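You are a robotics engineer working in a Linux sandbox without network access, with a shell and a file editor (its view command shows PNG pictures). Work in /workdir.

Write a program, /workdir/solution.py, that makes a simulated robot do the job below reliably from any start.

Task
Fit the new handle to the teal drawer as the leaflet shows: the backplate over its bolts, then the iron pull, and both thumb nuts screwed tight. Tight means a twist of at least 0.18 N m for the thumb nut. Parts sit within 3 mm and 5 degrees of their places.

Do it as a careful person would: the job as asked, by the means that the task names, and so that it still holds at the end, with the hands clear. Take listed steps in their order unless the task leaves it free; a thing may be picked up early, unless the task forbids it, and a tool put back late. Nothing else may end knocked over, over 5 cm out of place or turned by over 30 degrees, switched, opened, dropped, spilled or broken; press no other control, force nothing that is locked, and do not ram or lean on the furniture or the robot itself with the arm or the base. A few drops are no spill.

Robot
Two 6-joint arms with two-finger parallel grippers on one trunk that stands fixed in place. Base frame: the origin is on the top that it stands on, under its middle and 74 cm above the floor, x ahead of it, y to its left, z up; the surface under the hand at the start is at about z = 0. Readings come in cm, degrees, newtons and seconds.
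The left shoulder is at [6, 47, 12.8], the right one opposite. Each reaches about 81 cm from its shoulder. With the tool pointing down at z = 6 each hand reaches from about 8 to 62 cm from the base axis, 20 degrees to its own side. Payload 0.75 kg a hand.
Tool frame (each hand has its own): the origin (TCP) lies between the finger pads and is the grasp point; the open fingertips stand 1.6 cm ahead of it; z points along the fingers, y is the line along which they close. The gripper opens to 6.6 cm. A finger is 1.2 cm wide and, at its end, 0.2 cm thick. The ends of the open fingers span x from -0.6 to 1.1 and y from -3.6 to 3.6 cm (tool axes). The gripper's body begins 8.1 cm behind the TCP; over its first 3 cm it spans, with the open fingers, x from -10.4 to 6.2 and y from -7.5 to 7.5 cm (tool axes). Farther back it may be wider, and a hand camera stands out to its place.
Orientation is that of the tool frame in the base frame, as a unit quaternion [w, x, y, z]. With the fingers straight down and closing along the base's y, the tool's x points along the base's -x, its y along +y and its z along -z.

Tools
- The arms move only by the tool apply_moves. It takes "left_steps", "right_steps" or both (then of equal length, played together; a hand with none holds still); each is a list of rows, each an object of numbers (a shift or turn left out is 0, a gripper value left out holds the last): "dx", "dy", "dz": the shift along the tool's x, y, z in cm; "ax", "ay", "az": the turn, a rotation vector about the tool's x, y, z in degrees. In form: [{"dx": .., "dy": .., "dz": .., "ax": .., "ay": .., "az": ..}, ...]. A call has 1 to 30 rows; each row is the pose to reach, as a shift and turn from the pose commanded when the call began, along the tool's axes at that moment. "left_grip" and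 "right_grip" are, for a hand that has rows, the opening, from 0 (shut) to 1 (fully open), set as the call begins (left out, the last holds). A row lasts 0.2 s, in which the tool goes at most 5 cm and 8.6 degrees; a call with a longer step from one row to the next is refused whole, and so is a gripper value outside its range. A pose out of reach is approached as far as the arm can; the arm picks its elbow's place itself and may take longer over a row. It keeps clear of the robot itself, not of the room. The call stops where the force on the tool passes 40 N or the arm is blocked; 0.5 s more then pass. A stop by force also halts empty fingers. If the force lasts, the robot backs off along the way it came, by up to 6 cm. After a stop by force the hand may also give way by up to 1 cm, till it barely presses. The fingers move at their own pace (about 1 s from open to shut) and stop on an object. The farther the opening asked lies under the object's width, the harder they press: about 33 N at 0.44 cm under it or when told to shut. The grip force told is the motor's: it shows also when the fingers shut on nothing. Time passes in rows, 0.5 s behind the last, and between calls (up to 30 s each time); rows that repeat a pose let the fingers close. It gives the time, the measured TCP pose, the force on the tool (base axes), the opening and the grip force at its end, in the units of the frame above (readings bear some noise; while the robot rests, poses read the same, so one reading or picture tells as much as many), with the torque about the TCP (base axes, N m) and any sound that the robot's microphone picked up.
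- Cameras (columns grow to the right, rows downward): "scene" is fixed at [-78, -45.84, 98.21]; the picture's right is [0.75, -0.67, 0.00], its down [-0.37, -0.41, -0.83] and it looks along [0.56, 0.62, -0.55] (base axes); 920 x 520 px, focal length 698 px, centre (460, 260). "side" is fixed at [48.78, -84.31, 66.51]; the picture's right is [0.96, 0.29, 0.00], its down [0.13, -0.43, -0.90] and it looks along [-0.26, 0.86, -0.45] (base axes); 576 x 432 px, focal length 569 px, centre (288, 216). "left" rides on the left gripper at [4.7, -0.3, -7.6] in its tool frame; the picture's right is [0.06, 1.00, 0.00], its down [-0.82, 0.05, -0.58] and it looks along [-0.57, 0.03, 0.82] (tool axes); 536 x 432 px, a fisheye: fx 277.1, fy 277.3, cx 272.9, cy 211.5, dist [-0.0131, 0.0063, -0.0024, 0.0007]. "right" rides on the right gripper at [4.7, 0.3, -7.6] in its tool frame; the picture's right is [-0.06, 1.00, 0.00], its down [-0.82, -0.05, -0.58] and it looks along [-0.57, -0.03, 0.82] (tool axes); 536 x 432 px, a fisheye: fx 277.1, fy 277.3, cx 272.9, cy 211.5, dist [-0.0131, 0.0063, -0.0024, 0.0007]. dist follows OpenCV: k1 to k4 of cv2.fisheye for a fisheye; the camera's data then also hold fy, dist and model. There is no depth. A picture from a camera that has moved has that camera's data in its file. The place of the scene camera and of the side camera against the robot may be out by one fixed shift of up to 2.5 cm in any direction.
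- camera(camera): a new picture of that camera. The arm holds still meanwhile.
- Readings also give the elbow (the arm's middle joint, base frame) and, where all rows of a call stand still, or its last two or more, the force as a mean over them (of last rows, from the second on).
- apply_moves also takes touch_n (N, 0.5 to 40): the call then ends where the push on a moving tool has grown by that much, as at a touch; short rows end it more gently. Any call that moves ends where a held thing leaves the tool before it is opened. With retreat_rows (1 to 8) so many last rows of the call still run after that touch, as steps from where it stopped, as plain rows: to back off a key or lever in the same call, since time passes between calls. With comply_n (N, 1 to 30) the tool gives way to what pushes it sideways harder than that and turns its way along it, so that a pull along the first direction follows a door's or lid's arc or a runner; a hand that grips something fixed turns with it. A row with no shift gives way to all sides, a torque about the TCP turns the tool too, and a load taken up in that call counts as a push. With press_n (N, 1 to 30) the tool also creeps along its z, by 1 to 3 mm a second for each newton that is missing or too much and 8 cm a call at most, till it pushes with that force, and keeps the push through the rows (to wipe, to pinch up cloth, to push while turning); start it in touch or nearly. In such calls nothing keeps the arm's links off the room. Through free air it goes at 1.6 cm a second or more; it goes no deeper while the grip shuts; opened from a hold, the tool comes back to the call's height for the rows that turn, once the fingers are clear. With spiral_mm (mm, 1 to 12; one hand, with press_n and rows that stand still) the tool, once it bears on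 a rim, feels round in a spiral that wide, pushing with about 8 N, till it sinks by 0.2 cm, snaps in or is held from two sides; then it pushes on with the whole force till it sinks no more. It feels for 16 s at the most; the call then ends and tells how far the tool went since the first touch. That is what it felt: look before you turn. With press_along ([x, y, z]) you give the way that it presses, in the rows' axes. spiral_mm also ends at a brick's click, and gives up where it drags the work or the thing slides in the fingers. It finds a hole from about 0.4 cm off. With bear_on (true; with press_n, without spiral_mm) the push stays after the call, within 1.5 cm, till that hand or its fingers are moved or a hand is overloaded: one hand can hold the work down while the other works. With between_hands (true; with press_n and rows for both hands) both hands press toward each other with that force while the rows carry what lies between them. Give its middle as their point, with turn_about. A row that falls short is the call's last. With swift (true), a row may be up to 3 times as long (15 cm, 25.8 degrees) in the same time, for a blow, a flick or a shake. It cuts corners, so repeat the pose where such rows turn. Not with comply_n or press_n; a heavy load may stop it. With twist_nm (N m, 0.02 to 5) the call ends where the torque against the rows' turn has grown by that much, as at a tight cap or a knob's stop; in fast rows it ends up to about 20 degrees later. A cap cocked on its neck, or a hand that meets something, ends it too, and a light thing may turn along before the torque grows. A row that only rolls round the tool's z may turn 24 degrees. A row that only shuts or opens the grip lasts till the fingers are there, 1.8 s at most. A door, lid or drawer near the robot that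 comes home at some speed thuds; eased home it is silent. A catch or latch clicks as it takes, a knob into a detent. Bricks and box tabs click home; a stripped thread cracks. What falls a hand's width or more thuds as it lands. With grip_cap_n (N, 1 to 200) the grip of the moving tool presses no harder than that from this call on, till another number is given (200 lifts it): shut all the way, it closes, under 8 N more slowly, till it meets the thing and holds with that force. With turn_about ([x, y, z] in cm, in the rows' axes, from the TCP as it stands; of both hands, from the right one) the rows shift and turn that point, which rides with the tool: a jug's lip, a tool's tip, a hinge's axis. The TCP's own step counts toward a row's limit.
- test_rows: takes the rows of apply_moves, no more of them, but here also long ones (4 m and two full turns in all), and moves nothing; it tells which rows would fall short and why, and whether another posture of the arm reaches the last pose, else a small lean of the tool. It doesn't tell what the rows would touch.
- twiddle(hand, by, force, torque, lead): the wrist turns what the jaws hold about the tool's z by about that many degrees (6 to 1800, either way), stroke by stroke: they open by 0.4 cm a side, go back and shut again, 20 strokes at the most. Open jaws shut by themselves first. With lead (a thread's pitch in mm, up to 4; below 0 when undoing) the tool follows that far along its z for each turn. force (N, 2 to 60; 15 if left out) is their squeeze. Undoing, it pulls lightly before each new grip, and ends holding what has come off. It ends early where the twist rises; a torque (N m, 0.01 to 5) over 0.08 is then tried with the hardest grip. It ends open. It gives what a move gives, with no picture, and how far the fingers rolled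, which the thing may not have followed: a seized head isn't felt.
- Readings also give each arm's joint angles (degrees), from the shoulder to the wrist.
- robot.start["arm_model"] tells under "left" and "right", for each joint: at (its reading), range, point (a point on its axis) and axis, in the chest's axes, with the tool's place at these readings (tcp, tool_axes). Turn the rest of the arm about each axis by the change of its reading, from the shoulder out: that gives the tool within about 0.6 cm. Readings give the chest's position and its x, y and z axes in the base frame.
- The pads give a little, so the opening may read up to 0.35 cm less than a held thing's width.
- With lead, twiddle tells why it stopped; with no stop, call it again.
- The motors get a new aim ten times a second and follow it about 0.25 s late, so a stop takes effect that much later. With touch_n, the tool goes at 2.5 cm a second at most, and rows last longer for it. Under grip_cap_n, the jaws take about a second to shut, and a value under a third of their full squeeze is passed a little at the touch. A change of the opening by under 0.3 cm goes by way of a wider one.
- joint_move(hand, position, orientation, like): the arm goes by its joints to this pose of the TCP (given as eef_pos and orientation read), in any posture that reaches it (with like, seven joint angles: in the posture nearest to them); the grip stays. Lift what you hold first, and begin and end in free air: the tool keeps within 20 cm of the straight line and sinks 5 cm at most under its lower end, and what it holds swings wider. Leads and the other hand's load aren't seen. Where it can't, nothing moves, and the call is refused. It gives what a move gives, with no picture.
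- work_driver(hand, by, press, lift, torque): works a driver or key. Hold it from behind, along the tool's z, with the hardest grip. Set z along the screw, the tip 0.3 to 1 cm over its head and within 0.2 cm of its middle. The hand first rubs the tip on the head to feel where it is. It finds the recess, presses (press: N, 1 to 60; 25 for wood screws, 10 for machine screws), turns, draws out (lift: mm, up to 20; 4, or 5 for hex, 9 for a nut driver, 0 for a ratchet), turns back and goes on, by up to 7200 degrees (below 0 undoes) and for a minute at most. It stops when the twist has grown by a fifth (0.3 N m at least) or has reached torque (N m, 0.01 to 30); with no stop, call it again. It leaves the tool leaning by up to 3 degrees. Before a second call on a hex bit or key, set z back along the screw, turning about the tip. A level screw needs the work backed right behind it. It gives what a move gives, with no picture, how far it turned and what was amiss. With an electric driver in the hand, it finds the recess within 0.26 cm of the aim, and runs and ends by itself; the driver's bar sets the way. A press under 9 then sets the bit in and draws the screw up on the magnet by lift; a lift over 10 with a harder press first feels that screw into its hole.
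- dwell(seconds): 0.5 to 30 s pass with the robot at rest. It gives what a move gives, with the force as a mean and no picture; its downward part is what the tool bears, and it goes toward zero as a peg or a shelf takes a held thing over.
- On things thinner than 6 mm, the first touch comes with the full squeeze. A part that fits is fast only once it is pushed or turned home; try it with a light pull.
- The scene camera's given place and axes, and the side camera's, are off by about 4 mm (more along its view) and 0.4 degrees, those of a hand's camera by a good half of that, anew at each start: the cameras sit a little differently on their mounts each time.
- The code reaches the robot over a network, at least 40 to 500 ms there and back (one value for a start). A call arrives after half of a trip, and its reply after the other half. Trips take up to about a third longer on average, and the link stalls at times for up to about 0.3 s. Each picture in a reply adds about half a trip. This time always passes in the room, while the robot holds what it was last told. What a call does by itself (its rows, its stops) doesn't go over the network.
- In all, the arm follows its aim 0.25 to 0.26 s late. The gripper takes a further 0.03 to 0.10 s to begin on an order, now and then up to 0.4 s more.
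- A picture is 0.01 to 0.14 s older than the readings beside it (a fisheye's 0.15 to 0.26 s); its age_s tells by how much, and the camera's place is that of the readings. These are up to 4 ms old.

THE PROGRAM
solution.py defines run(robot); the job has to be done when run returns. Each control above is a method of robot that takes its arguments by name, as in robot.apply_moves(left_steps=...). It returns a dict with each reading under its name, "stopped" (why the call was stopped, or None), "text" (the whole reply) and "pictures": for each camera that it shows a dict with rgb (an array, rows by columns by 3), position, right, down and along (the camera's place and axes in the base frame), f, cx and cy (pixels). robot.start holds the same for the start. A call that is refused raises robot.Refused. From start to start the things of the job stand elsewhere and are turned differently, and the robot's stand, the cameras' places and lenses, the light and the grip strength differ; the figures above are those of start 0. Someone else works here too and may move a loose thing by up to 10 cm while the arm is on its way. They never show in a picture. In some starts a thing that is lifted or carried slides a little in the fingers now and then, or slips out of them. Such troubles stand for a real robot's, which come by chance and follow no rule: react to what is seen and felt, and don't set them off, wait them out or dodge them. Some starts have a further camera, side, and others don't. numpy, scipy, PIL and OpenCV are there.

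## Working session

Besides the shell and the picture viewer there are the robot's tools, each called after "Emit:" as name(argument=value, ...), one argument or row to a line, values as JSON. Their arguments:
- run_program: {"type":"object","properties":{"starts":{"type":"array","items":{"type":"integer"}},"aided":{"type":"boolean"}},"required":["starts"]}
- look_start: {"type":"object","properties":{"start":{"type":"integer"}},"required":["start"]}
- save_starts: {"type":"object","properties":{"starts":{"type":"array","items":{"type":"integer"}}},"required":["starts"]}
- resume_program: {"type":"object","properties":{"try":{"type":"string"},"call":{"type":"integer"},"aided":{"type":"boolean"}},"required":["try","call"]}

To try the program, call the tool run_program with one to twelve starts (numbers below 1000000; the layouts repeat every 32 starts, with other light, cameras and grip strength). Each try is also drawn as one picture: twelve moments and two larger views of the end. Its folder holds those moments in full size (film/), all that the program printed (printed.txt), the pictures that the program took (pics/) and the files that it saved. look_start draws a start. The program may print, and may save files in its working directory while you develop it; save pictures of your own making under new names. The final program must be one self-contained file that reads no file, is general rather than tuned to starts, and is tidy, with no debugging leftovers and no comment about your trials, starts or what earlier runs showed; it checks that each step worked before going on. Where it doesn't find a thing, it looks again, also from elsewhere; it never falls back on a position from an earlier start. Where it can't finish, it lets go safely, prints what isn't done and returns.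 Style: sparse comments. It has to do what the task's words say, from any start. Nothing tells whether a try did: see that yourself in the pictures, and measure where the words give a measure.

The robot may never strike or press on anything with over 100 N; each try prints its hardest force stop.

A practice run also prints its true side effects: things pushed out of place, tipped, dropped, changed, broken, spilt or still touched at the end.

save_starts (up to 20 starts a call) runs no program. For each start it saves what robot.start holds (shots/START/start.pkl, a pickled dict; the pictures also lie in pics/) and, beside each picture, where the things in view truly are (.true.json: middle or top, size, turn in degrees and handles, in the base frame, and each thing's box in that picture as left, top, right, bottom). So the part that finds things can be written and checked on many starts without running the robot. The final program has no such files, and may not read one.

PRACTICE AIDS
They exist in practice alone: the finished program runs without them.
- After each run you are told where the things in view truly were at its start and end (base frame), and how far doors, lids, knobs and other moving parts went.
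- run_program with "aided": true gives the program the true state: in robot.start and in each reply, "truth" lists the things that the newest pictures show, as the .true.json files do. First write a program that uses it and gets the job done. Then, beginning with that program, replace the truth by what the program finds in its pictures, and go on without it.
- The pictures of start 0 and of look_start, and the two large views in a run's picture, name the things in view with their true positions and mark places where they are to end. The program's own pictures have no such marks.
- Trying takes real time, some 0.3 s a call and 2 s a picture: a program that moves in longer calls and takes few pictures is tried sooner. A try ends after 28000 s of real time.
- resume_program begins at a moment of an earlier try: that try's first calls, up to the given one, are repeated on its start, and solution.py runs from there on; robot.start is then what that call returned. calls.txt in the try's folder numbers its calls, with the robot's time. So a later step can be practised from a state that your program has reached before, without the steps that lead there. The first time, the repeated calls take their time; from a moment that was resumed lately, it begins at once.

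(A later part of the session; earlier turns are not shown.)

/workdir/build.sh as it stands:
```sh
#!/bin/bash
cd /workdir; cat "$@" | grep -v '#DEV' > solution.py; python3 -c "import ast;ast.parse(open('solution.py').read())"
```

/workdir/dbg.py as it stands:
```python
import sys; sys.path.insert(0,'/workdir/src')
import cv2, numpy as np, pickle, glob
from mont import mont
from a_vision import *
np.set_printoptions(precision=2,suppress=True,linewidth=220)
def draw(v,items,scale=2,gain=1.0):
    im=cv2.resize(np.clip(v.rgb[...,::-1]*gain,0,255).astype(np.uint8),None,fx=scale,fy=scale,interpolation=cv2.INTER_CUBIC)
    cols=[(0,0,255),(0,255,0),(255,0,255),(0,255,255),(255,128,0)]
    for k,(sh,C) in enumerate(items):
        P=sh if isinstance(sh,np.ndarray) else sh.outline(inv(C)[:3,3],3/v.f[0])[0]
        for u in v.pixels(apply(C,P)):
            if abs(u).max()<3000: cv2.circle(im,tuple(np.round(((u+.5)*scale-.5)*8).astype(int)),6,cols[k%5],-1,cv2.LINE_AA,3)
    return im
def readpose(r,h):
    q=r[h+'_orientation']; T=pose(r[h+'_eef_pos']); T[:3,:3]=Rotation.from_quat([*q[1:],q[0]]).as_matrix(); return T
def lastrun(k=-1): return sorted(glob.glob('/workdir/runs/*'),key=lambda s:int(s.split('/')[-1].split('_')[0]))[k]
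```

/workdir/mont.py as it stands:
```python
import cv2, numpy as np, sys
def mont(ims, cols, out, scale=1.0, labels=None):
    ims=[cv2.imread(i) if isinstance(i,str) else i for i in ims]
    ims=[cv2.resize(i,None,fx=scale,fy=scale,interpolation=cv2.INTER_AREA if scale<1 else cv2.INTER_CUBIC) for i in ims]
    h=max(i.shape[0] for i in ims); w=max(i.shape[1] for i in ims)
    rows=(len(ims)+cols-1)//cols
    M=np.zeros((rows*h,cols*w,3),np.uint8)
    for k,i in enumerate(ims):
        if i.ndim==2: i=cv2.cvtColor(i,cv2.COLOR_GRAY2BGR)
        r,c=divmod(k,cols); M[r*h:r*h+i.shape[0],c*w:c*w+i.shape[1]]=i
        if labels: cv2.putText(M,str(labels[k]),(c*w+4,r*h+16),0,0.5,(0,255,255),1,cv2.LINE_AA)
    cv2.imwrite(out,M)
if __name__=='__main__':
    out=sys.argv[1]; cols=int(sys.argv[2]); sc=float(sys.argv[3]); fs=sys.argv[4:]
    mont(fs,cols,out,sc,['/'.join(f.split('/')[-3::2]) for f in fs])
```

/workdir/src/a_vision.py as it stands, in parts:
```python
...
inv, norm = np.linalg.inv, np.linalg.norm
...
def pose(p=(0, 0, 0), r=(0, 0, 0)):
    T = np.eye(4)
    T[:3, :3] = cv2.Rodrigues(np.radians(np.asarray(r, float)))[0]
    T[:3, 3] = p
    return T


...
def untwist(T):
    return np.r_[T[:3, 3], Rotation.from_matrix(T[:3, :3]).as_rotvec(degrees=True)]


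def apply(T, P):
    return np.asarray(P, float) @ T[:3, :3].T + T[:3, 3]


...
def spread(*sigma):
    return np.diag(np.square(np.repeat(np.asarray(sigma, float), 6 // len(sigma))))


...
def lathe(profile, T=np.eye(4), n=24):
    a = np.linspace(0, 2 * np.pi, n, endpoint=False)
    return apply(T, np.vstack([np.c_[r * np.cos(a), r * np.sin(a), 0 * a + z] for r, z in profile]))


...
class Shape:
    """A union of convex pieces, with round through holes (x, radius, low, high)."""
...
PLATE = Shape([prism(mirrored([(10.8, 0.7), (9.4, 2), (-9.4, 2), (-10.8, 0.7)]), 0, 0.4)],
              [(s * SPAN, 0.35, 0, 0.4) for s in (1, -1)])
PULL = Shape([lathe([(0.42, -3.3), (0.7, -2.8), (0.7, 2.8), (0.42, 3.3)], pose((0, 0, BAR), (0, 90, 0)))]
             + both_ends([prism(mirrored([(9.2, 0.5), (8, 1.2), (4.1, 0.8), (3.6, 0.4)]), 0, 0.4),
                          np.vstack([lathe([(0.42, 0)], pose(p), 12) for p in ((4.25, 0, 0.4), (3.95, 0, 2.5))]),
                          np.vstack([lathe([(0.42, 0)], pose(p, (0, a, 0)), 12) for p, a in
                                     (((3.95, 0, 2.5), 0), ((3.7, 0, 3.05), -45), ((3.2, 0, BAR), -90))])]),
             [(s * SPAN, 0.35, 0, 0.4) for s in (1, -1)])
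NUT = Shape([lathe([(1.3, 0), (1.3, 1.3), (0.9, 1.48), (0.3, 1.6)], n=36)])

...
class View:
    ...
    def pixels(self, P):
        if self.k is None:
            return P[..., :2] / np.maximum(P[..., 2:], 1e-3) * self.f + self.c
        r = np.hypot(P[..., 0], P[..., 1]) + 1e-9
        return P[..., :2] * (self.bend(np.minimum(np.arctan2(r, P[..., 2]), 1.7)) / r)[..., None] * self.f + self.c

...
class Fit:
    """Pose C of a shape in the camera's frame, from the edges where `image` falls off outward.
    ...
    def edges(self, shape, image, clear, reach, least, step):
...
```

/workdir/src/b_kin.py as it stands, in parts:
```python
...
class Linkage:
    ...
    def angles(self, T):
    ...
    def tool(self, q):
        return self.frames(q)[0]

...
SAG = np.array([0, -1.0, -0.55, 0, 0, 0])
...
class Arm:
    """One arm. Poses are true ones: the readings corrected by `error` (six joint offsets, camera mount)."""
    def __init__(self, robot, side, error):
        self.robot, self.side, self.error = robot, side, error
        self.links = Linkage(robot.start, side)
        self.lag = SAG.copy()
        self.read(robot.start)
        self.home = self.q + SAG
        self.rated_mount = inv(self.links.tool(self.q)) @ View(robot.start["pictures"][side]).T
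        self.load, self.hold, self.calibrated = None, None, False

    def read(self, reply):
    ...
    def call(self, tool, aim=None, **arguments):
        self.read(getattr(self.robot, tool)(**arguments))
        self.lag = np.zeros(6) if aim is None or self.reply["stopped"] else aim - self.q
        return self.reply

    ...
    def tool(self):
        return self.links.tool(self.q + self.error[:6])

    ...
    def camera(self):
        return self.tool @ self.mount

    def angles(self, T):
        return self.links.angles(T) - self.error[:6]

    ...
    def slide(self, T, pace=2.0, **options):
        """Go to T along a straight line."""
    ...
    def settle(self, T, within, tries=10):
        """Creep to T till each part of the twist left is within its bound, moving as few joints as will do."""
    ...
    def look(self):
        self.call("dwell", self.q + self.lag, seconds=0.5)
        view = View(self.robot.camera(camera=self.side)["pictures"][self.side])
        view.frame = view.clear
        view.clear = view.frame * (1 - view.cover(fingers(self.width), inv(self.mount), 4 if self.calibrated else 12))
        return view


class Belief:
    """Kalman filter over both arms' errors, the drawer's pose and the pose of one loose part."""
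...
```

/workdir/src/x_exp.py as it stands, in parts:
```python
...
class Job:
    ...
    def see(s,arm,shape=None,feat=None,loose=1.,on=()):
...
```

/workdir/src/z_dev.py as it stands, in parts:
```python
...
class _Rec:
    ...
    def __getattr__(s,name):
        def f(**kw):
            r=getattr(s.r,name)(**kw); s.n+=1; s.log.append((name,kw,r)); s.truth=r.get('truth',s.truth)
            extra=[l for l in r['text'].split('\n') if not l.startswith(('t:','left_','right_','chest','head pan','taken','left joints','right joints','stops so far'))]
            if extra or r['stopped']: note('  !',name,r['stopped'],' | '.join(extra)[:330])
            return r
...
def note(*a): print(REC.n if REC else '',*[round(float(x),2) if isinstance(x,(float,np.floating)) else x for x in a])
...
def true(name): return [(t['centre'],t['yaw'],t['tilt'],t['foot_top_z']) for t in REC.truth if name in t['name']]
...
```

View /workdir/v/a.png

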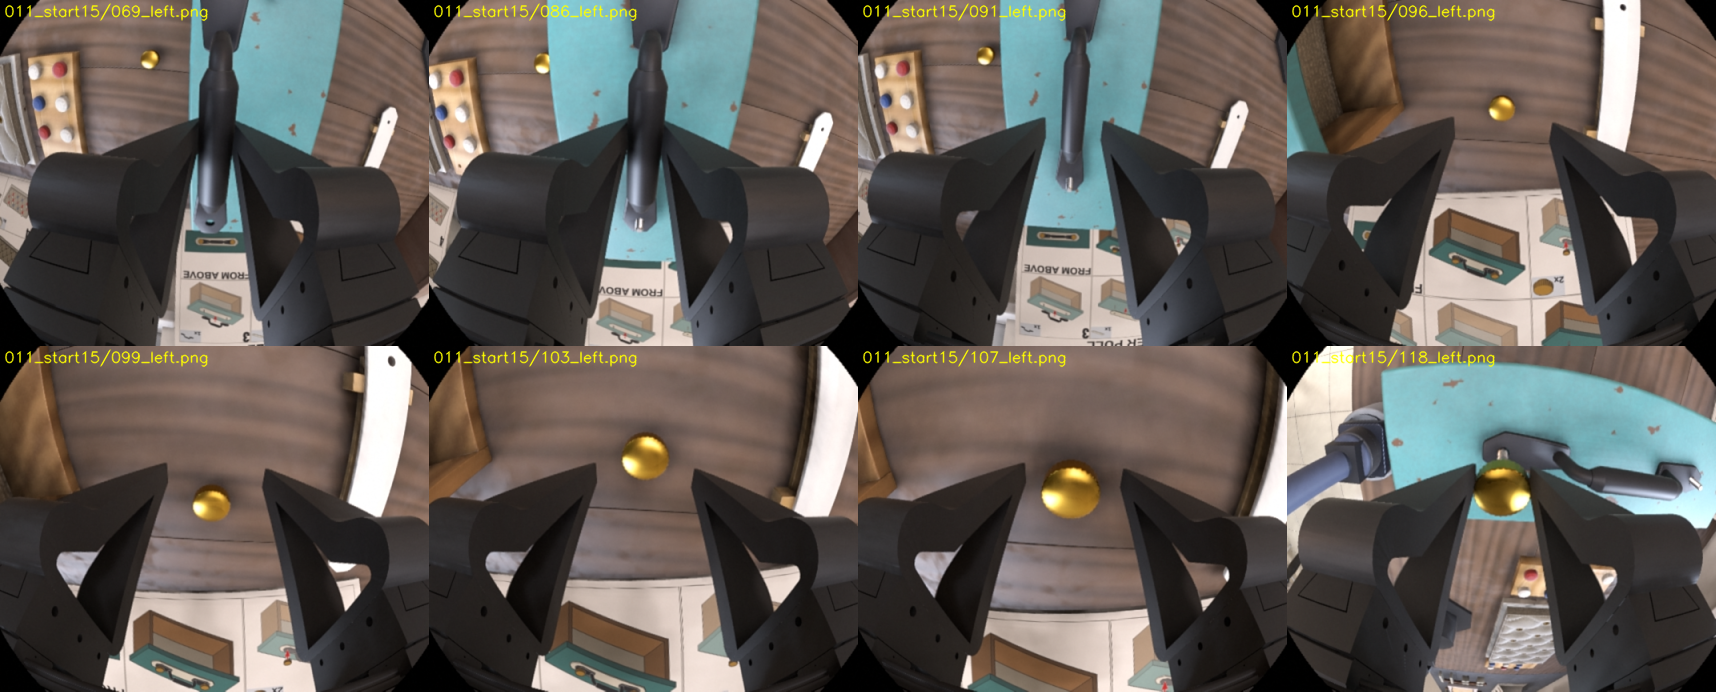

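```bash
cd /workdir && cat > t12.py <<'E'
from dbg import *
L=pickle.load(open('runs/011_start15/log.pkl','rb'))
V=[(i,View(r['pictures']['left'])) for i,(n,kw,r) in enumerate(L) if n=='camera'][-6:]
ims=[];f1=[]
for i,v in V:
    c={0:(265,195),1:(270,138)}.get(len(ims),(268,178))
    cut=lambda a:cv2.resize(np.clip(a[c[1]-50:c[1]+50,c[0]-50:c[0]+50],0,255).astype(np.uint8),None,fx=3,fy=3,interpolation=cv2.INTER_CUBIC)
    ims.append(cut(255*(v.rgb[...,::-1]/255)**.7))
    y=((v.r+v.g)/2-v.b)/((v.r+v.g)/2+v.b+15)
    f1.append(cut(np.dstack([y*300+40]*3)))
mont(ims+f1,6,'v/a.png',1)
E
python3 t12.py
```

```text
(no output)
```

View /workdir/v/a.png

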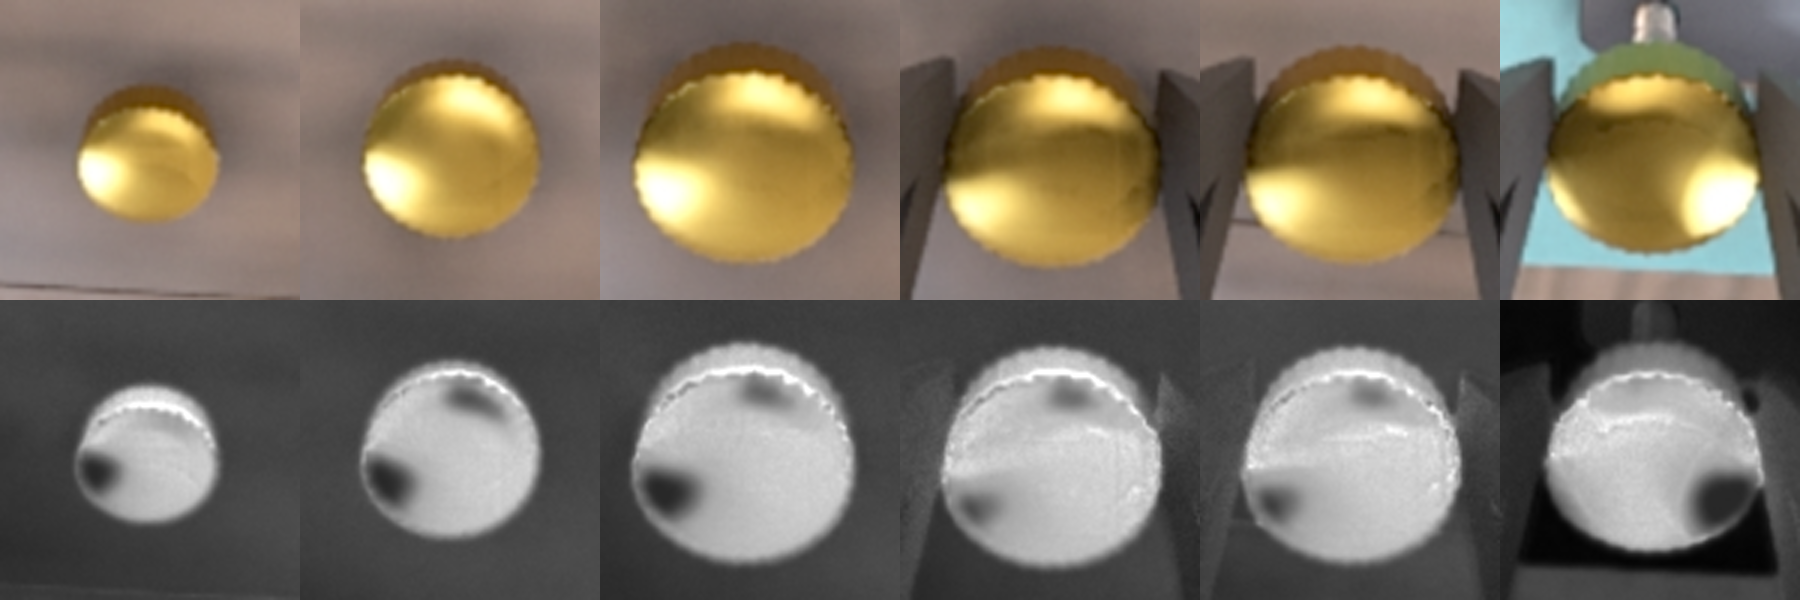

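```bash
cd /workdir && cat > t13.py <<'E'
from dbg import *
from b_kin import *
import types
L=pickle.load(open('runs/011_start15/log.pkl','rb'))
a=Arm(types.SimpleNamespace(start=L[0][2]),'left',np.array([-1.7,0.29,0.18,2.98,-1.12,0.31,0.23,0.01,-0.1,-0.08,0.05,0.02]))
V=[(i,View(r['pictures']['left'])) for i,(n,kw,r) in enumerate(L) if n=='camera'][-7:]
def brass(v): return np.clip(((v.r+v.g)/2-v.b)/((v.r+v.g)/2+v.b+15),.03,.35)*200
for r,h in((1.3,1.3),(1.27,1.1),(1.27,1.0),(1.27,1.2),(1.24,1.1)):
  sh=Shape([lathe([(r,0),(r,h),(.9,h+.55*(1.6-h)),(.3,1.58)],n=36)]); out=[]
  for k,(i,v) in enumerate(V[:4]):
    a.read(L[i-1][2]); C=inv(a.camera)@pose([38.1,22.5,0])
    f=Fit(v,sh,brass(v),C,spread(.5,.5,.01,.1,.1,.01),(10,5,3,2,2),step=2)
    P,n,found,st=f.edges(sh,brass(v),v.clear,3,3,2); res=((found-v.pixels(apply(f.C,P)))*n).sum(1)
    out.append([np.median(res[abs(n[:,0])>.8]),np.median(res[abs(n[:,1])>.8]),*(a.camera@f.C)[:2,3]])
  print(r,h,np.array(out).ravel())
E
python3 t13.py
```

```text
1.3 1.3 [ 0.39 -0.76 38.29 22.36  0.25 -0.07 38.34 22.42  0.02 -1.31 38.16 22.37 -0.13 -0.09 38.12 22.39]
1.27 1.1 [ 0.77 -0.   38.32 22.38  0.94 -0.18 38.3  22.43  1.28  0.25 38.21 22.4   1.52  0.47 38.26 22.4 ]
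1.27 1.0 [ 0.78  0.25 38.34 22.38  0.99  0.35 38.34 22.43  1.52  0.73 38.23 22.4   1.92  1.25 38.3  22.39]
1.27 1.2 [ 0.75 -0.23 38.3  22.38  0.75 -0.74 38.27 22.43  1.09 -0.19 38.18 22.39  1.29 -0.38 38.23 22.4 ]
1.24 1.1 [ 1.12  0.37 38.32 22.39  1.3   0.22 38.3  22.43  2.    0.87 38.2  22.4   2.02  1.16 38.26 22.4 ]
```

```bash
cd /workdir && sed -i 's/(1.3, 1.3), (0.9, 1.48), (0.3, 1.6)/(1.3, 1.1), (0.9, 1.38), (0.3, 1.58)/' src/a_vision.py && cat >> src/x_exp.py <<'E'
    on=[(PLATE,0),(PULL,.4)]
    D=j.see(a,NUT,brass,.6,on); a.slide(B(2.7),1); D=j.see(a,NUT,brass,.3,on); a.settle(B(2.45),[.06,.06,.2,.8,.8,5],8)
    a.slide(B(1.3),.3); note('in',untwist(inv(D)@a.tool@a.hold),a.lag,true('thumb')); D=j.see(a,NUT,brass,.3,on)
    for k in range(5):
        r=a.call('twiddle',hand='left',by=360 if k<2 else 1800,lead=1.0,torque=.25); note(r['t'],a.width,a.q,untwist(inv(D)@a.tool@a.hold),true('thumb'),r['text'][-500:]); a.look()
E
sed -i 's/^dark=/brass=lambda v:np.clip(((v.r+v.g)\/2-v.b)\/((v.r+v.g)\/2+v.b+15),.03,.35)*200\ndark=/' src/x_exp.py; sed -i "s/if extra or r\['stopped'\]: note('  !',name,r\['stopped'\],/if extra or r['stopped']: note('  !',name,/" src/z_dev.py; sed -i "s/,r\['text'\]\[-500:\]//" src/x_exp.py; sed -i 's/\[:330\]/[:500]/' src/z_dev.py; ./build.sh src/a_vision.py src/b_kin.py src/x_exp.py src/z_dev.py
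```

```text
(no output)
```

Emit:
run_program(
  starts=[47],
  aided=true,
)

```text
start 47: the program ran to its end; ended at 302 s after 128 calls; force stops 0; side effects: dp nut1 is still touched; picture: runs/012_start47/film.png
truly, at the start (base frame, cm): painted drawer middle [24.6, 5.4, 8.5], turned -174.0 degrees; enamel backplate middle [34.0, 34.0, 1.6], turned 7.0 degrees; iron pull middle [40.9, 52.9, 2.0], turned 32.0 degrees; thumb nut middle [24.9, -7.3, 0.8], turned -9.0 degrees; thumb nut middle [38.1, 22.5, 0.8], turned -81.0 degrees; wooden rest middle [34.0, 34.0, 0.7], turned -83.0 degrees; padded ottoman lid middle [34.5, -55.0, 2.5], turned -90.0 degrees; covered button middle [31.7, -27.3, 2.1], turned 90.0 degrees; covered button middle [26.1, -27.3, 2.1], turned 90.0 degrees; covered button middle [37.3, -27.3, 2.1], turned 90.0 degrees; leaflet middle [59.7, 20.8, 13.3], turned -83.0 degrees; button block middle [34.5, -24.5, 1.1], turned -90.0 degrees; covered button middle [31.7, -21.7, 2.1], turned 90.0 degrees; covered button middle [26.1, -21.7, 2.1], turned 90.0 degrees; covered button middle [37.3, -21.7, 2.1], turned 90.0 degrees; leaflet middle [61.9, -55.0, 13.3], turned -90.0 degrees
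truly, at the end (base frame, cm): painted drawer middle [24.5, 5.5, 8.5], turned -175.0 degrees; enamel backplate middle [24.5, 5.4, 15.2], turned 5.0 degrees; iron pull middle [35.2, 55.8, 2.0], turned 27.0 degrees; thumb nut middle [24.9, -7.3, 0.8], turned -9.0 degrees; thumb nut middle [16.5, 4.8, 17.2], turned 6.0 degrees; padded ottoman lid middle [34.5, -55.0, 2.5], turned -90.0 degrees; covered button middle [26.1, -21.7, 2.1], turned 90.0 degrees; covered button middle [31.7, -21.7, 2.1], turned 90.0 degrees; covered button middle [31.7, -27.3, 2.1], turned 90.0 degrees; covered button middle [26.1, -27.3, 2.1], turned 90.0 degrees; covered button middle [37.3, -27.3, 2.1], turned 90.0 degrees; covered button middle [37.3, -21.7, 2.1], turned 90.0 degrees; button block middle [34.5, -24.5, 1.1], turned -90.0 degrees; wooden rest middle [34.0, 34.0, 0.7], turned -83.0 degrees; leaflet middle [61.9, -55.0, 13.3], turned -90.0 degrees; covered button middle [42.9, -21.7, 2.1], turned 90.0 degrees
.6]), ([16.6, 4.8, 17.2], 7.0, 0, [16.4, 18.0])]
120   ! twiddle fingers rolled: 0.0 | strokes: 0 | stopped: the grip shut on nothing
120 293.2 0.07 [-74.04  25.52  65.47  -2.67  89.03 163.06] [  7.94  -0.38   2.54   0.94   0.22 -64.88] [([24.9, -7.3, 0.8], -9.0, 0, [0.0, 1.6]), ([16.5, 4.8, 17.2], 6.0, 0, [16.4, 18.0])]
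123   ! twiddle fingers rolled: 0.0 | strokes: 0 | stopped: the jaws are shut, and hold nothing
123 297.0 0.07 [-74.04  25.53  65.46  -2.67  89.02 163.06] [  7.94  -0.37   2.54   0.95   0.23 -64.88] [([24.9, -7.3, 0.8], -9.0, 0, [0.0, 1.6]), ([16.5, 4.8, 17.2], 6.0, 0, [16.4, 18.0])]
126   ! twiddle fingers rolled: 0.0 | strokes: 0 | stopped: the jaws are shut, and hold nothing
126 300.7 0.07 [-74.05  25.53  65.47  -2.68  89.02 163.06] [  7.95  -0.37   2.54   0.95   0.22 -64.89] [([24.9, -7.3, 0.8], -9.0, 0, [0.0, 1.6]), ([16.5, 4.8, 17.2], 6.0, 0, [16.4, 18.0])]
cpu 2
```

```bash
cd /workdir && cat runs/012*/printed.txt | head -48 | cut -c1-200
```

```text
3 fingers [-0.01  0.03 -0.13  0.04 -0.01 -0.04] 1.0 95
3 drawer 0.99 12 [-1.55  0.45  0.05  2.75 -0.87  0.51 -0.04 -0.07  0.1   0.05  0.01  0.04]
6  drawer 0.99 7 [-0.05 -0.06  0.02  0.11  0.12 -0.14] part 
9 part 0.98 [-0.14  0.01 -0.07 -0.01  0.16 -0.37] [34.18 33.99  1.39 -0.    0.01  6.66]
12 part 0.99 [-0.1  -0.13 -0.06  0.07  0.24 -0.06] [34.15 33.87  1.38 -0.    0.02  6.47]
20  held [ 0.01 -0.01 -1.29  0.19  0.19  0.1 ] 0.96 -0.06
20  drawer 1.0 0 [ 0.    0.04  0.    0.06 -0.   -0.09] part [   0.05    1.03    4.18    1.3    -1.3  -179.87]
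23  held [ 0.05 -0.01 -1.28  0.23  0.2   0.11] 0.96 -0.07
23  drawer 0.98 0 [-0.01  0.06  0.02  0.05  0.07 -0.07] part [ -0.13   0.01   2.39  -1.04   0.96 179.95]
32 try [-0.05 -0.04  1.5  -0.36  0.35  0.05] [-0.29 -1.51 -0.11  0.57 -0.22 -0.3 ]
33 down [ 0.03 -0.03  0.27  0.1   0.59  0.02] [-0.41 -0.63  0.09  0.65 -0.46 -0.45]
35  held [ 0.08 -0.   -1.29  0.31 -0.83  0.1 ] 0.98 0.08
35  drawer 0.98 1 [-0.   -0.01  0.01  0.01  0.07 -0.13] part [  -0.06    0.06    0.28   -0.82   -0.2  -179.93]
39 [([24.6, 5.3, 15.2], 6.0, 0, [15.0, 15.4])]
44 part 0.83 [-0.02 -0.02 -0.01  0.01  0.05 -0.11] [41.15 52.63 -0.   -0.    0.   31.9 ]
47 part 0.01 [ 0. -0.  0. -0. -0. -0.] [41.15 52.63 -0.   -0.    0.   31.89]
51 0.0
56  held [ 0.11 -0.06 -3.54  0.62 -4.88 -0.16] 0.25 0.04
56  drawer 1.0 1 [ 0.03  0.01  0.01  0.03 -0.02  0.05] part [ -0.05   3.59   4.44   6.52   2.11 179.63]
59  held [ 0.19 -0.04 -3.52  0.75 -5.82  0.03] 0.03 -0.03
59  drawer 1.0 2 [0.   0.01 0.   0.04 0.03 0.03] part [  -0.18    0.1     2.54   -0.72   -0.7  -179.59]
63 try [ 0.05 -0.07  1.37 -0.06  0.36 -0.24] [-0.08 -1.95  0.29  0.29 -0.52 -0.22]
64 down [ 0.05 -0.07  0.48 -0.03  0.44  0.16] [-0.4  -1.96 -0.34  0.54  0.1  -0.3 ]
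66  held [ 0.2  -0.07 -3.52  0.6  -5.7  -0.24] 0.05 0.07
66  drawer 1.0 1 [ 0.01 -0.    0.01  0.01 -0.04 -0.02] part [ -0.04   0.08   0.37  -0.81  -0.28 179.93]
70 [([35.2, 55.8, 2.0], 27.0, 0, [0.0, 4.0])]
90 2.48 [ 0.04 -0.02 -1.87  0.21 -0.13  0.03]
98  drawer 0.99 3 [-0.01 -0.04  0.03 -0.13 -0.03  0.06] part 
98 [([24.9, -7.3, 0.8], -9.0, 0, [0.0, 1.6]), ([16.7, 4.5, 19.0], -164.0, 1, [18.1, 19.8])] [ 16.69   4.56  18.24  -0.46   0.67 -84.24]
100  held [ 0.29  0.01 -2.    0.34 -0.33  0.05] 0.98 -0.83
100  drawer 0.99 3 [-0.01 -0.02  0.04 -0.11 -0.03  0.05] part [ 7.96  0.3   3.15 -0.33 -0.54 90.24]
103  held [ 0.31  0.01 -2.04  0.33 -0.07  0.05] 1.0 -0.71
103  drawer 0.99 3 [-0.01 -0.01  0.03 -0.1  -0.05  0.05] part [ 8.03  0.08  2.28 -1.05 -0.11 90.19]
111 in [ 8.04  0.14  1.64 -0.04 -0.55 90.03] [-0.27 -1.3   0.44  0.53 -0.55 -0.14] [([24.9, -7.3, 0.8], -9.0, 0, [0.0, 1.6]), ([16.6, 4.6, 17.5], -164.0, 1, [16.6, 18.3])]
113  held [ 0.32  0.01 -2.07  0.32  0.18  0.04] 1.0 -0.55
113  drawer 0.99 3 [ 0.   -0.09  0.04 -0.16 -0.05 -0.18] part [ 8.05  0.22  1.44 -0.19 -0.33 90.22]
114   ! twiddle fingers rolled: 190.0 | strokes: 4
114 207.3 6.58 [-74.42  25.92  66.48  -3.1   88.12 171.73] [  8.34  -0.35   1.71   0.89  -0.47 -73.9 ] [([24.9, -7.3, 0.8], -9.0, 0, [0.0, 1.6]), ([16.6, 4.8, 17.2], 8.0, 0, [16.4, 18.0])]
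117   ! twiddle fingers rolled: 7.0 | strokes: 2
117 271.1 6.61 [-74.92  25.9   65.36  -2.9   89.22 175.27] [  8.61  -0.29   2.31   0.78  -0.29 -77.95] [([24.9, -7.3, 0.8], -9.0, 0, [0.0, 1.6]), ([16.6, 4.8, 17.2], 7.0, 0, [16.4, 18.0])]
120   ! twiddle fingers rolled: 0.0 | strokes: 0 | stopped: the grip shut on nothing
120 293.2 0.07 [-74.04  25.52  65.47  -2.67  89.03 163.06] [  7.94  -0.38   2.54   0.94   0.22 -64.88] [([24.9, -7.3, 0.8], -9.0, 0, [0.0, 1.6]), ([16.5, 4.8, 17.2], 6.0, 0, [16.4, 18.0])]
123   ! twiddle fingers rolled: 0.0 | strokes: 0 | stopped: the jaws are shut, and hold nothing
123 297.0 0.07 [-74.04  25.53  65.46  -2.67  89.02 163.06] [  7.94  -0.37   2.54   0.95   0.23 -64.88] [([24.9, -7.3, 0.8], -9.0, 0, [0.0, 1.6]), ([16.5, 4.8, 17.2], 6.0, 0, [16.4, 18.0])]
126   ! twiddle fingers rolled: 0.0 | strokes: 0 | stopped: the jaws are shut, and hold nothing
126 300.7 0.07 [-74.05  25.53  65.47  -2.68  89.02 163.06] [  7.95  -0.37   2.54   0.95   0.22 -64.89] [([24.9, -7.3, 0.8], -9.0, 0, [0.0, 1.6]), ([16.5, 4.8, 17.2], 6.0, 0, [16.4, 18.0])]
cpu 2
                                                                                                                                                                                                        
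```

```bash
cd /workdir
cat > src/x_tw.py <<'E'
from b_kin import *  #DEV
def run(robot):
    b=Belief(); a=Arm(robot,'left',b.x[:12]); q0=a.q.copy(); T0=a.tool; note(q0); cmd=q0+[-0.27,-1.3,0.44,0.53,-0.55,-0.14]
    def to(q,n=1,**kw):
        nonlocal cmd
        rows=[untwist(inv(a.links.tool(cmd))@a.links.tool(x)) for x in np.linspace(cmd,q,n+1)[1:]]
        r=a.call('apply_moves',q,left_steps=[dict(zip(("dx","dy","dz","ax","ay","az"),x.tolist())) for x in rows],**kw); cmd=a.q+a.lag
        t=max(true('thumb'),key=lambda t:t[0][2])
        note(r['t'],a.q-q0,'lag6',a.lag[5],'tz',r['left_torque'][2],a.width,r['left_grip_force'],a.tool[:3,3]-T0[:3,3],t[:3])
    base=q0+SAG
    def at(r): return np.r_[base[:5],r]
    to(at(q0[5]),left_grip=3.4/6.6); to(at(-130),14)
    for k in range(16):
        to(at(-130),left_grip=0,grip_cap_n=8); to(at(130),12,twist_nm=.1)
        stop=a.reply['stopped']
        if stop:
            to(at(a.q[5]),left_grip=0,grip_cap_n=200)
            for i in range(12):
                to(at(cmd[5]+.7))
                if abs(a.reply['left_torque'][2])>.9: break
            break
        base=a.angles(pose([0,0,-.07*(k+1)])@T0)+SAG
        to(at(130),left_grip=3.4/6.6); to(at(-130),12)
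E
./build.sh src/a_vision.py src/b_kin.py src/x_tw.py src/z_dev.py
python3 - <<'E'
s=open('/workdir/solution.py').read()
s=s.replace('self.rated_mount = inv(self.links.tool(self.q)) @ View(robot.start["pictures"][side]).T','self.rated_mount = np.eye(4)')
open('/workdir/solution.py','w').write(s)
E
```

```text
(no output)
```

Emit:
resume_program(
  try="012_start47",
  call=112,
  aided=true,
)

```text
start 47: the program ran to its end; ended at 242 s after 49 calls; force stops 0; side effects: dp nut1 is still touched; picture: runs/013_start47/film.png
truly, at the start (base frame, cm): painted drawer middle [24.6, 5.4, 8.5], turned -174.0 degrees; enamel backplate middle [34.0, 34.0, 1.6], turned 7.0 degrees; iron pull middle [40.9, 52.9, 2.0], turned 32.0 degrees; thumb nut middle [24.9, -7.3, 0.8], turned -9.0 degrees; thumb nut middle [38.1, 22.5, 0.8], turned -81.0 degrees; wooden rest middle [34.0, 34.0, 0.7], turned -83.0 degrees; padded ottoman lid middle [34.5, -55.0, 2.5], turned -90.0 degrees; covered button middle [31.7, -27.3, 2.1], turned 90.0 degrees; covered button middle [26.1, -27.3, 2.1], turned 90.0 degrees; covered button middle [37.3, -27.3, 2.1], turned 90.0 degrees; leaflet middle [59.7, 20.8, 13.3], turned -83.0 degrees; button block middle [34.5, -24.5, 1.1], turned -90.0 degrees; covered button middle [31.7, -21.7, 2.1], turned 90.0 degrees; covered button middle [26.1, -21.7, 2.1], turned 90.0 degrees; covered button middle [37.3, -21.7, 2.1], turned 90.0 degrees; leaflet middle [61.9, -55.0, 13.3], turned -90.0 degrees
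truly, at the end (base frame, cm): painted drawer middle [24.5, 5.5, 8.5], turned -175.0 degrees; enamel backplate middle [24.6, 5.4, 15.2], turned 5.0 degrees; iron pull middle [35.2, 55.8, 2.0], turned 27.0 degrees; thumb nut middle [24.9, -7.3, 0.8], turned -9.0 degrees; thumb nut middle [16.6, 4.7, 16.7], turned -151.0 degrees; padded ottoman lid middle [34.5, -55.0, 2.5], turned -90.0 degrees; covered button middle [26.1, -21.7, 2.1], turned 90.0 degrees; covered button middle [31.7, -21.7, 2.1], turned 90.0 degrees; covered button middle [31.7, -27.3, 2.1], turned 90.0 degrees; covered button middle [26.1, -27.3, 2.1], turned 90.0 degrees; covered button middle [37.3, -27.3, 2.1], turned 90.0 degrees; covered button middle [37.3, -21.7, 2.1], turned 90.0 degrees; button block middle [34.5, -24.5, 1.1], turned -90.0 degrees; wooden rest middle [34.0, 34.0, 0.7], turned -83.0 degrees; leaflet middle [61.9, -55.0, 13.3], turned -90.0 degrees; covered button middle [42.9, -21.7, 2.1], turned 90.0 degrees
  -0.19  -0.88 -41.5 ] lag6 1.88 tz 0.14 2.48 30.8 [ 0.01 -0.04 -0.46] ([16.6, 4.8, 16.7], -151.0, 0)
44 237.8 [  0.08   0.11   0.72  -0.19  -0.89 -40.71] lag6 1.79 tz 0.15 2.48 30.4 [ 0.01 -0.05 -0.46] ([16.6, 4.8, 16.7], -151.0, 0)
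45 238.7 [  0.08   0.12   0.72  -0.19  -0.89 -40.29] lag6 2.07 tz 0.19 2.48 29.9 [ 0.01 -0.05 -0.46] ([16.6, 4.8, 16.7], -151.0, 0)
46 239.6 [  0.08   0.09   0.75  -0.19  -0.93 -39.42] lag6 1.9 tz 0.17 2.48 30.0 [ 0.01 -0.05 -0.45] ([16.6, 4.8, 16.7], -151.0, 0)
47 240.5 [  0.08   0.04   0.81  -0.19  -1.01 -38.5 ] lag6 1.68 tz 0.13 2.48 30.2 [ 0.01 -0.05 -0.45] ([16.6, 4.7, 16.7], -151.0, 0)
48 241.4 [  0.09   0.03   0.82  -0.2   -1.02 -38.01] lag6 1.89 tz 0.18 2.48 30.2 [ 0.01 -0.05 -0.45] ([16.6, 4.7, 16.7], -151.0, 0)
49 242.3 [  0.06   0.03   0.82  -0.17  -1.01 -37.3 ] lag6 1.88 tz 0.22 2.48 30.0 [ 0.   -0.05 -0.45] ([16.6, 4.7, 16.7], -151.0, 0)
cpu 0
```

```bash
cd /workdir && cat runs/013*/printed.txt | head -70 | cut -c1-170
```

```text
0 [-74.1   25.81  67.15  -3.2   87.49   7.95]
1 145.3 [ 0.04  0.01 -0.1  -0.2   0.21  0.12] lag6 -0.12 tz 0.0 3.39 0.1 [-0.05  0.02  0.05] ([16.6, 4.7, 17.3], -164.0, 0)
2 148.8 [   0.27    0.03   -0.43   -0.68    0.17 -137.51] lag6 -0.43 tz -0.05 3.39 0.0 [ 0.   -0.11  0.21] ([16.6, 4.7, 17.3], -164.0, 0)
3 150.4 [   0.4     0.04   -0.42   -0.87    0.27 -137.38] lag6 -0.56 tz 0.01 2.55 8.7 [ 0.02 -0.08  0.21] ([16.6, 4.7, 17.3], -164.0, 0)
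4 154.1 [  0.26   0.05  -0.36  -0.61   0.23 121.99] lag6 0.06 tz 0.06 2.52 8.2 [ 0.   -0.07  0.16] ([16.6, 4.7, 17.2], -60.0, 0)
5 155.2 [  0.26   0.06  -0.07  -0.62  -0.29 122.18] lag6 -0.12 tz 0.0 3.43 0.1 [ 0.02 -0.14  0.  ] ([16.6, 4.7, 17.2], -60.0, 0)
6 158.5 [   0.37    0.06   -0.1    -0.78   -0.11 -137.1 ] lag6 -0.85 tz 0.0 3.43 0.0 [ 0.03 -0.09  0.02] ([16.6, 4.7, 17.2], -60.0, 0)
7 160.2 [   0.29    0.04   -0.07   -0.67   -0.08 -137.5 ] lag6 -0.44 tz 0.04 2.55 8.9 [ 0.   -0.07  0.02] ([16.6, 4.7, 17.2], -60.0, 0)
8 163.7 [  0.25   0.07  -0.09  -0.62   0.03 121.68] lag6 0.37 tz 0.05 2.55 9.0 [-0.02 -0.04  0.01] ([16.6, 4.7, 17.2], 42.0, 0)
9 164.8 [  0.25   0.09  -0.12  -0.61  -0.1  122.38] lag6 -0.32 tz -0.04 3.36 0.0 [ 0.   -0.1   0.01] ([16.6, 4.7, 17.2], 41.0, 0)
10 168.1 [   0.3     0.12   -0.13   -0.68   -0.33 -137.29] lag6 -0.66 tz -0.01 3.36 0.1 [ 0.04 -0.18 -0.01] ([16.6, 4.7, 17.2], 41.0, 0)
11 169.6 [   0.3     0.13   -0.12   -0.68    0.08 -137.61] lag6 -0.33 tz -0.04 2.52 9.6 [-0.   -0.04 -0.02] ([16.6, 4.7, 17.2], 41.0, 0)
12 173.6 [  0.28   0.13  -0.07  -0.71   0.01 121.89] lag6 0.16 tz 0.04 2.52 9.4 [-0.02 -0.05 -0.05] ([16.6, 4.7, 17.1], 143.0, 0)
13 174.7 [  0.3    0.1   -0.03  -0.68  -0.23 122.5 ] lag6 -0.44 tz -0.04 3.43 0.0 [ 0.02 -0.11 -0.05] ([16.6, 4.7, 17.1], 143.0, 0)
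14 177.9 [   0.32    0.1    -0.     -0.68   -0.22 -137.2 ] lag6 -0.74 tz 0.01 3.43 0.0 [ 0.03 -0.09 -0.06] ([16.6, 4.7, 17.1], 143.0, 0)
15 179.4 [   0.32    0.11   -0.04   -0.67   -0.02 -137.61] lag6 -0.34 tz 0.03 2.55 8.4 [ 0.02 -0.04 -0.05] ([16.6, 4.7, 17.1], 143.0, 0)
16 183.4 [  0.28   0.11   0.06  -0.7   -0.12 121.92] lag6 0.13 tz 0.03 2.55 9.7 [-0.02 -0.05 -0.1 ] ([16.6, 4.7, 17.0], -116.0, 0)
17 184.5 [  0.29   0.11   0.1   -0.69  -0.4  122.49] lag6 -0.44 tz 0.01 3.36 0.0 [ 0.01 -0.12 -0.12] ([16.6, 4.7, 17.0], -116.0, 0)
18 187.7 [   0.32    0.12    0.1    -0.75   -0.51 -137.2 ] lag6 -0.75 tz 0.01 3.36 0.1 [ 0.03 -0.16 -0.13] ([16.6, 4.7, 17.0], -116.0, 0)
19 189.2 [   0.26    0.08    0.16   -0.61   -0.31 -137.6 ] lag6 -0.35 tz -0.01 2.52 8.9 [ 0.   -0.07 -0.13] ([16.6, 4.7, 17.0], -116.0, 0)
20 192.7 [  0.29   0.07   0.23  -0.58  -0.39 121.79] lag6 0.26 tz 0.01 2.52 8.9 [ 0.03 -0.06 -0.16] ([16.6, 4.7, 16.9], -14.0, 0)
21 193.8 [  0.29   0.07   0.22  -0.58  -0.32 122.31] lag6 -0.26 tz 0.01 3.43 0.0 [ 0.03 -0.04 -0.16] ([16.6, 4.7, 16.9], -14.0, 0)
22 196.9 [   0.3     0.09    0.2    -0.77   -0.37 -137.19] lag6 -0.76 tz -0.02 3.43 0.1 [-0.02 -0.08 -0.15] ([16.6, 4.7, 16.9], -14.0, 0)
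23 198.4 [   0.32    0.1     0.19   -0.69   -0.3  -137.6 ] lag6 -0.34 tz 0.04 2.55 8.6 [ 0.02 -0.05 -0.16] ([16.6, 4.7, 16.9], -14.0, 0)
24 201.9 [  0.27   0.08   0.28  -0.61  -0.39 121.69] lag6 0.37 tz 0.03 2.55 8.2 [ 0.   -0.05 -0.19] ([16.6, 4.7, 16.9], 88.0, 0)
25 203.0 [  0.25   0.13   0.4   -0.61  -0.8  122.21] lag6 -0.15 tz 0.02 3.36 0.1 [ 0.02 -0.15 -0.3 ] ([16.6, 4.7, 16.9], 88.0, 0)
26 206.1 [   0.4     0.12    0.41   -0.76   -0.5  -137.37] lag6 -0.57 tz 0.03 3.36 0.1 [ 0.05 -0.03 -0.29] ([16.6, 4.7, 16.9], 88.0, 0)
27 207.6 [   0.3     0.09    0.42   -0.77   -0.67 -137.5 ] lag6 -0.44 tz -0.02 2.52 9.5 [-0.01 -0.1  -0.27] ([16.6, 4.7, 16.9], 88.0, 0)
28 212.3 [  0.3    0.13   0.43  -0.6   -0.58 121.88] lag6 0.18 tz -0.02 2.52 8.8 [ 0.03 -0.05 -0.31] ([16.6, 4.7, 16.8], -171.0, 0)
29 213.5 [  0.3    0.17   0.44  -0.59  -0.89 122.11] lag6 -0.06 tz -0.01 3.43 0.1 [ 0.07 -0.16 -0.35] ([16.6, 4.7, 16.8], -171.0, 0)
30 216.6 [   0.29    0.17    0.57   -0.68   -0.83 -137.5 ] lag6 -0.44 tz 0.03 3.43 0.1 [ 0.01 -0.1  -0.41] ([16.6, 4.7, 16.8], -171.0, 0)
31 218.3 [   0.3     0.14    0.57   -0.67   -0.63 -137.58] lag6 -0.36 tz -0.03 2.55 8.6 [-0.   -0.03 -0.39] ([16.6, 4.7, 16.8], -171.0, 0)
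32 221.8 [  0.26   0.16   0.6   -0.71  -0.72 121.79] lag6 0.26 tz 0.05 2.55 8.4 [-0.04 -0.06 -0.42] ([16.6, 4.7, 16.7], -70.0, 0)
33 222.9 [  0.26   0.14   0.64  -0.72  -0.98 122.39] lag6 -0.34 tz 0.03 3.36 0.1 [-0.02 -0.13 -0.43] ([16.6, 4.7, 16.7], -70.0, 0)
34 226.0 [   0.29    0.15    0.66   -0.78   -0.93 -137.31] lag6 -0.64 tz 0.01 3.36 0.0 [-0.02 -0.1  -0.44] ([16.6, 4.7, 16.7], -70.0, 0)
35 227.6 [   0.29    0.15    0.71   -0.69   -0.83 -137.58] lag6 -0.36 tz 0.03 2.52 9.6 [-0.01 -0.05 -0.47] ([16.6, 4.7, 16.7], -70.0, 0)
36   ! apply_moves stopped in row 6 (left hand): the torque grew by the amount asked; the commanded pose is now the measured one
36 229.8 [  0.29   0.17   0.7   -0.67  -0.85 -43.82] lag6 0.0 tz -0.05 2.59 6.3 [ 0.   -0.06 -0.48] ([16.6, 4.7, 16.7], -150.0, 0)
37 231.3 [  0.17   0.16   0.7   -0.4   -0.84 -44.01] lag6 0.19 tz -0.06 2.48 30.5 [ 0.   -0.05 -0.48] ([16.6, 4.7, 16.7], -150.0, 0)
38 232.2 [  0.11   0.14   0.72  -0.27  -0.81 -44.1 ] lag6 0.98 tz 0.03 2.48 30.6 [-0.   -0.03 -0.48] ([16.6, 4.8, 16.7], -150.0, 0)
39 233.1 [  0.1    0.13   0.71  -0.2   -0.81 -43.93] lag6 1.5 tz 0.16 2.48 30.2 [ 0.01 -0.03 -0.47] ([16.6, 4.8, 16.7], -150.0, 0)
40 234.0 [  0.08   0.14   0.7   -0.18  -0.83 -43.8 ] lag6 2.08 tz 0.18 2.48 30.5 [ 0.01 -0.04 -0.47] ([16.6, 4.7, 16.7], -150.0, 0)
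41 235.0 [  0.08   0.14   0.7   -0.18  -0.83 -43.01] lag6 1.99 tz 0.2 2.48 30.2 [ 0.01 -0.04 -0.47] ([16.6, 4.7, 16.7], -151.0, 0)
42 235.9 [  0.09   0.13   0.7   -0.19  -0.82 -42.23] lag6 1.9 tz 0.17 2.48 30.4 [ 0.01 -0.04 -0.46] ([16.6, 4.7, 16.7], -151.0, 0)
43 236.8 [  0.09   0.11   0.73  -0.19  -0.88 -41.5 ] lag6 1.88 tz 0.14 2.48 30.8 [ 0.01 -0.04 -0.46] ([16.6, 4.8, 16.7], -151.0, 0)
44 237.8 [  0.08   0.11   0.72  -0.19  -0.89 -40.71] lag6 1.79 tz 0.15 2.48 30.4 [ 0.01 -0.05 -0.46] ([16.6, 4.8, 16.7], -151.0, 0)
45 238.7 [  0.08   0.12   0.72  -0.19  -0.89 -40.29] lag6 2.07 tz 0.19 2.48 29.9 [ 0.01 -0.05 -0.46] ([16.6, 4.8, 16.7], -151.0, 0)
46 239.6 [  0.08   0.09   0.75  -0.19  -0.93 -39.42] lag6 1.9 tz 0.17 2.48 30.0 [ 0.01 -0.05 -0.45] ([16.6, 4.8, 16.7], -151.0, 0)
47 240.5 [  0.08   0.04   0.81  -0.19  -1.01 -38.5 ] lag6 1.68 tz 0.13 2.48 30.2 [ 0.01 -0.05 -0.45] ([16.6, 4.7, 16.7], -151.0, 0)
48 241.4 [  0.09   0.03   0.82  -0.2   -1.02 -38.01] lag6 1.89 tz 0.18 2.48 30.2 [ 0.01 -0.05 -0.45] ([16.6, 4.7, 16.7], -151.0, 0)
49 242.3 [  0.06   0.03   0.82  -0.17  -1.01 -37.3 ] lag6 1.88 tz 0.22 2.48 30.0 [ 0.   -0.05 -0.45] ([16.6, 4.7, 16.7], -151.0, 0)
cpu 0
                                                                                                                                                                          
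```

```bash
cd /workdir
python3 - <<'E'
s=open('/workdir/src/x_tw.py').read()
s=s[:s.index("    base=q0+SAG")].replace("cmd=q0+[-0.27,-1.3,0.44,0.53,-0.55,-0.14]","cmd=q0+SAG+[0,0,0,0,0,1.88]").replace("def to(q,n=1,**kw)","def to(q,n=1,say=False,**kw)").replace("        note(r['t'],a.q-q0,","        if say: note(a.q[5]-q0[5],")
s+='''    base=q0+SAG
    def at(r): return np.r_[base[:5],r]
    r0=q0[5]
    for dx,dz in((0,.3),(0,.6),(0,.85),(.3,.6),(-.3,.6)):
        note('====',dx,dz)
        to(at(a.q[5]),2,left_grip=3.4/6.6); base=a.angles(T0@pose([dx,0,dz]))+SAG; to(at(r0),2); to(at(r0),left_grip=0)
        for i in range(6):
            to(at(cmd[5]+1.2),say=True)
            if abs(a.reply['left_torque'][2])>.45: break
    to(at(a.q[5]),2,left_grip=3.4/6.6); base=a.angles(T0@pose([0,0,.6]))+SAG; to(at(r0),2); to(at(r0),left_grip=0)
    r=a.call('twiddle',hand='left',by=60,torque=.3,force=60); note(r['t'],a.q-q0,true('thumb'))
    r=a.call('twiddle',hand='left',by=60,torque=.3,force=60,lead=1); note(r['t'],a.q-q0,true('thumb'))
'''
open('/workdir/src/x_tw2.py','w').write(s)
E
cat > rbuild.sh <<'E'
./build.sh src/a_vision.py src/b_kin.py $1 src/z_dev.py
sed -i 's/self.rated_mount = inv.*/self.rated_mount = np.eye(4)/' solution.py
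E
bash rbuild.sh src/x_tw2.py
```

```text
(no output)
```

Emit:
resume_program(
  try="013_start47",
  call=49,
  aided=true,
)

```text
start 47: the program ran to its end; ended at 121 s after 50 calls; force stops 0; side effects: none; picture: runs/014_start47/film.png
truly, at the start (base frame, cm): painted drawer middle [24.6, 5.4, 8.5], turned -174.0 degrees; enamel backplate middle [34.0, 34.0, 1.6], turned 7.0 degrees; iron pull middle [40.9, 52.9, 2.0], turned 32.0 degrees; thumb nut middle [24.9, -7.3, 0.8], turned -9.0 degrees; thumb nut middle [38.1, 22.5, 0.8], turned -81.0 degrees; wooden rest middle [34.0, 34.0, 0.7], turned -83.0 degrees; padded ottoman lid middle [34.5, -55.0, 2.5], turned -90.0 degrees; covered button middle [31.7, -27.3, 2.1], turned 90.0 degrees; covered button middle [26.1, -27.3, 2.1], turned 90.0 degrees; covered button middle [37.3, -27.3, 2.1], turned 90.0 degrees; leaflet middle [59.7, 20.8, 13.3], turned -83.0 degrees; button block middle [34.5, -24.5, 1.1], turned -90.0 degrees; covered button middle [31.7, -21.7, 2.1], turned 90.0 degrees; covered button middle [26.1, -21.7, 2.1], turned 90.0 degrees; covered button middle [37.3, -21.7, 2.1], turned 90.0 degrees; leaflet middle [61.9, -55.0, 13.3], turned -90.0 degrees
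truly, at the end (base frame, cm): painted drawer middle [24.6, 5.4, 8.5], turned -174.0 degrees; enamel backplate middle [24.6, 5.3, 15.2], turned 6.0 degrees; iron pull middle [35.2, 55.8, 2.0], turned 27.0 degrees; thumb nut middle [24.9, -7.3, 0.8], turned -9.0 degrees; thumb nut middle [38.1, 22.5, 0.8], turned -81.0 degrees; wooden rest middle [34.0, 34.0, 0.7], turned -83.0 degrees; padded ottoman lid middle [34.5, -55.0, 2.5], turned -90.0 degrees; covered button middle [31.7, -27.3, 2.1], turned 90.0 degrees; covered button middle [26.1, -27.3, 2.1], turned 90.0 degrees; covered button middle [37.3, -27.3, 2.1], turned 90.0 degrees; leaflet middle [59.7, 20.8, 13.3], turned -83.0 degrees; button block middle [34.5, -24.5, 1.1], turned -90.0 degrees; covered button middle [31.7, -21.7, 2.1], turned 90.0 degrees; covered button middle [26.1, -21.7, 2.1], turned 90.0 degrees; covered button middle [37.3, -21.7, 2.1], turned 90.0 degrees; leaflet middle [61.9, -55.0, 13.3], turned -90.0 degrees
 -7.3, 0.8], -9.0, 0)
41 0.28 lag6 2.12 tz 0.04 0.0 25.7 [ 0.29  0.05 -0.19] ([24.9, -7.3, 0.8], -9.0, 0)
42 1.69 lag6 1.91 tz 0.06 0.0 25.9 [ 0.22  0.04 -0.19] ([24.9, -7.3, 0.8], -9.0, 0)
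43 2.9 lag6 1.9 tz -0.01 0.0 25.9 [ 0.21  0.01 -0.18] ([24.9, -7.3, 0.8], -9.0, 0)
44 3.9 lag6 2.1 tz -0.04 0.0 26.2 [ 0.2   0.09 -0.17] ([24.9, -7.3, 0.8], -9.0, 0)
45 5.3 lag6 1.9 tz 0.0 0.0 25.5 [ 0.21  0.02 -0.17] ([24.9, -7.3, 0.8], -9.0, 0)
49   ! twiddle fingers rolled: 0.0 | strokes: 0 | stopped: the jaws are shut, and hold nothing
49 119.1 [ 0.13  0.22  0.42 -0.49 -0.99 -1.52] [([24.9, -7.3, 0.8], -9.0, 0, [0.0, 1.6]), ([38.1, 22.5, 0.8], -81.0, 0, [0.0, 1.6])]
50   ! twiddle fingers rolled: 0.0 | strokes: 0 | stopped: the jaws are shut, and hold nothing
50 121.3 [ 0.11  0.21  0.45 -0.5  -1.03 -1.52] [([24.9, -7.3, 0.8], -9.0, 0, [0.0, 1.6]), ([38.1, 22.5, 0.8], -81.0, 0, [0.0, 1.6])]
cpu 0
```

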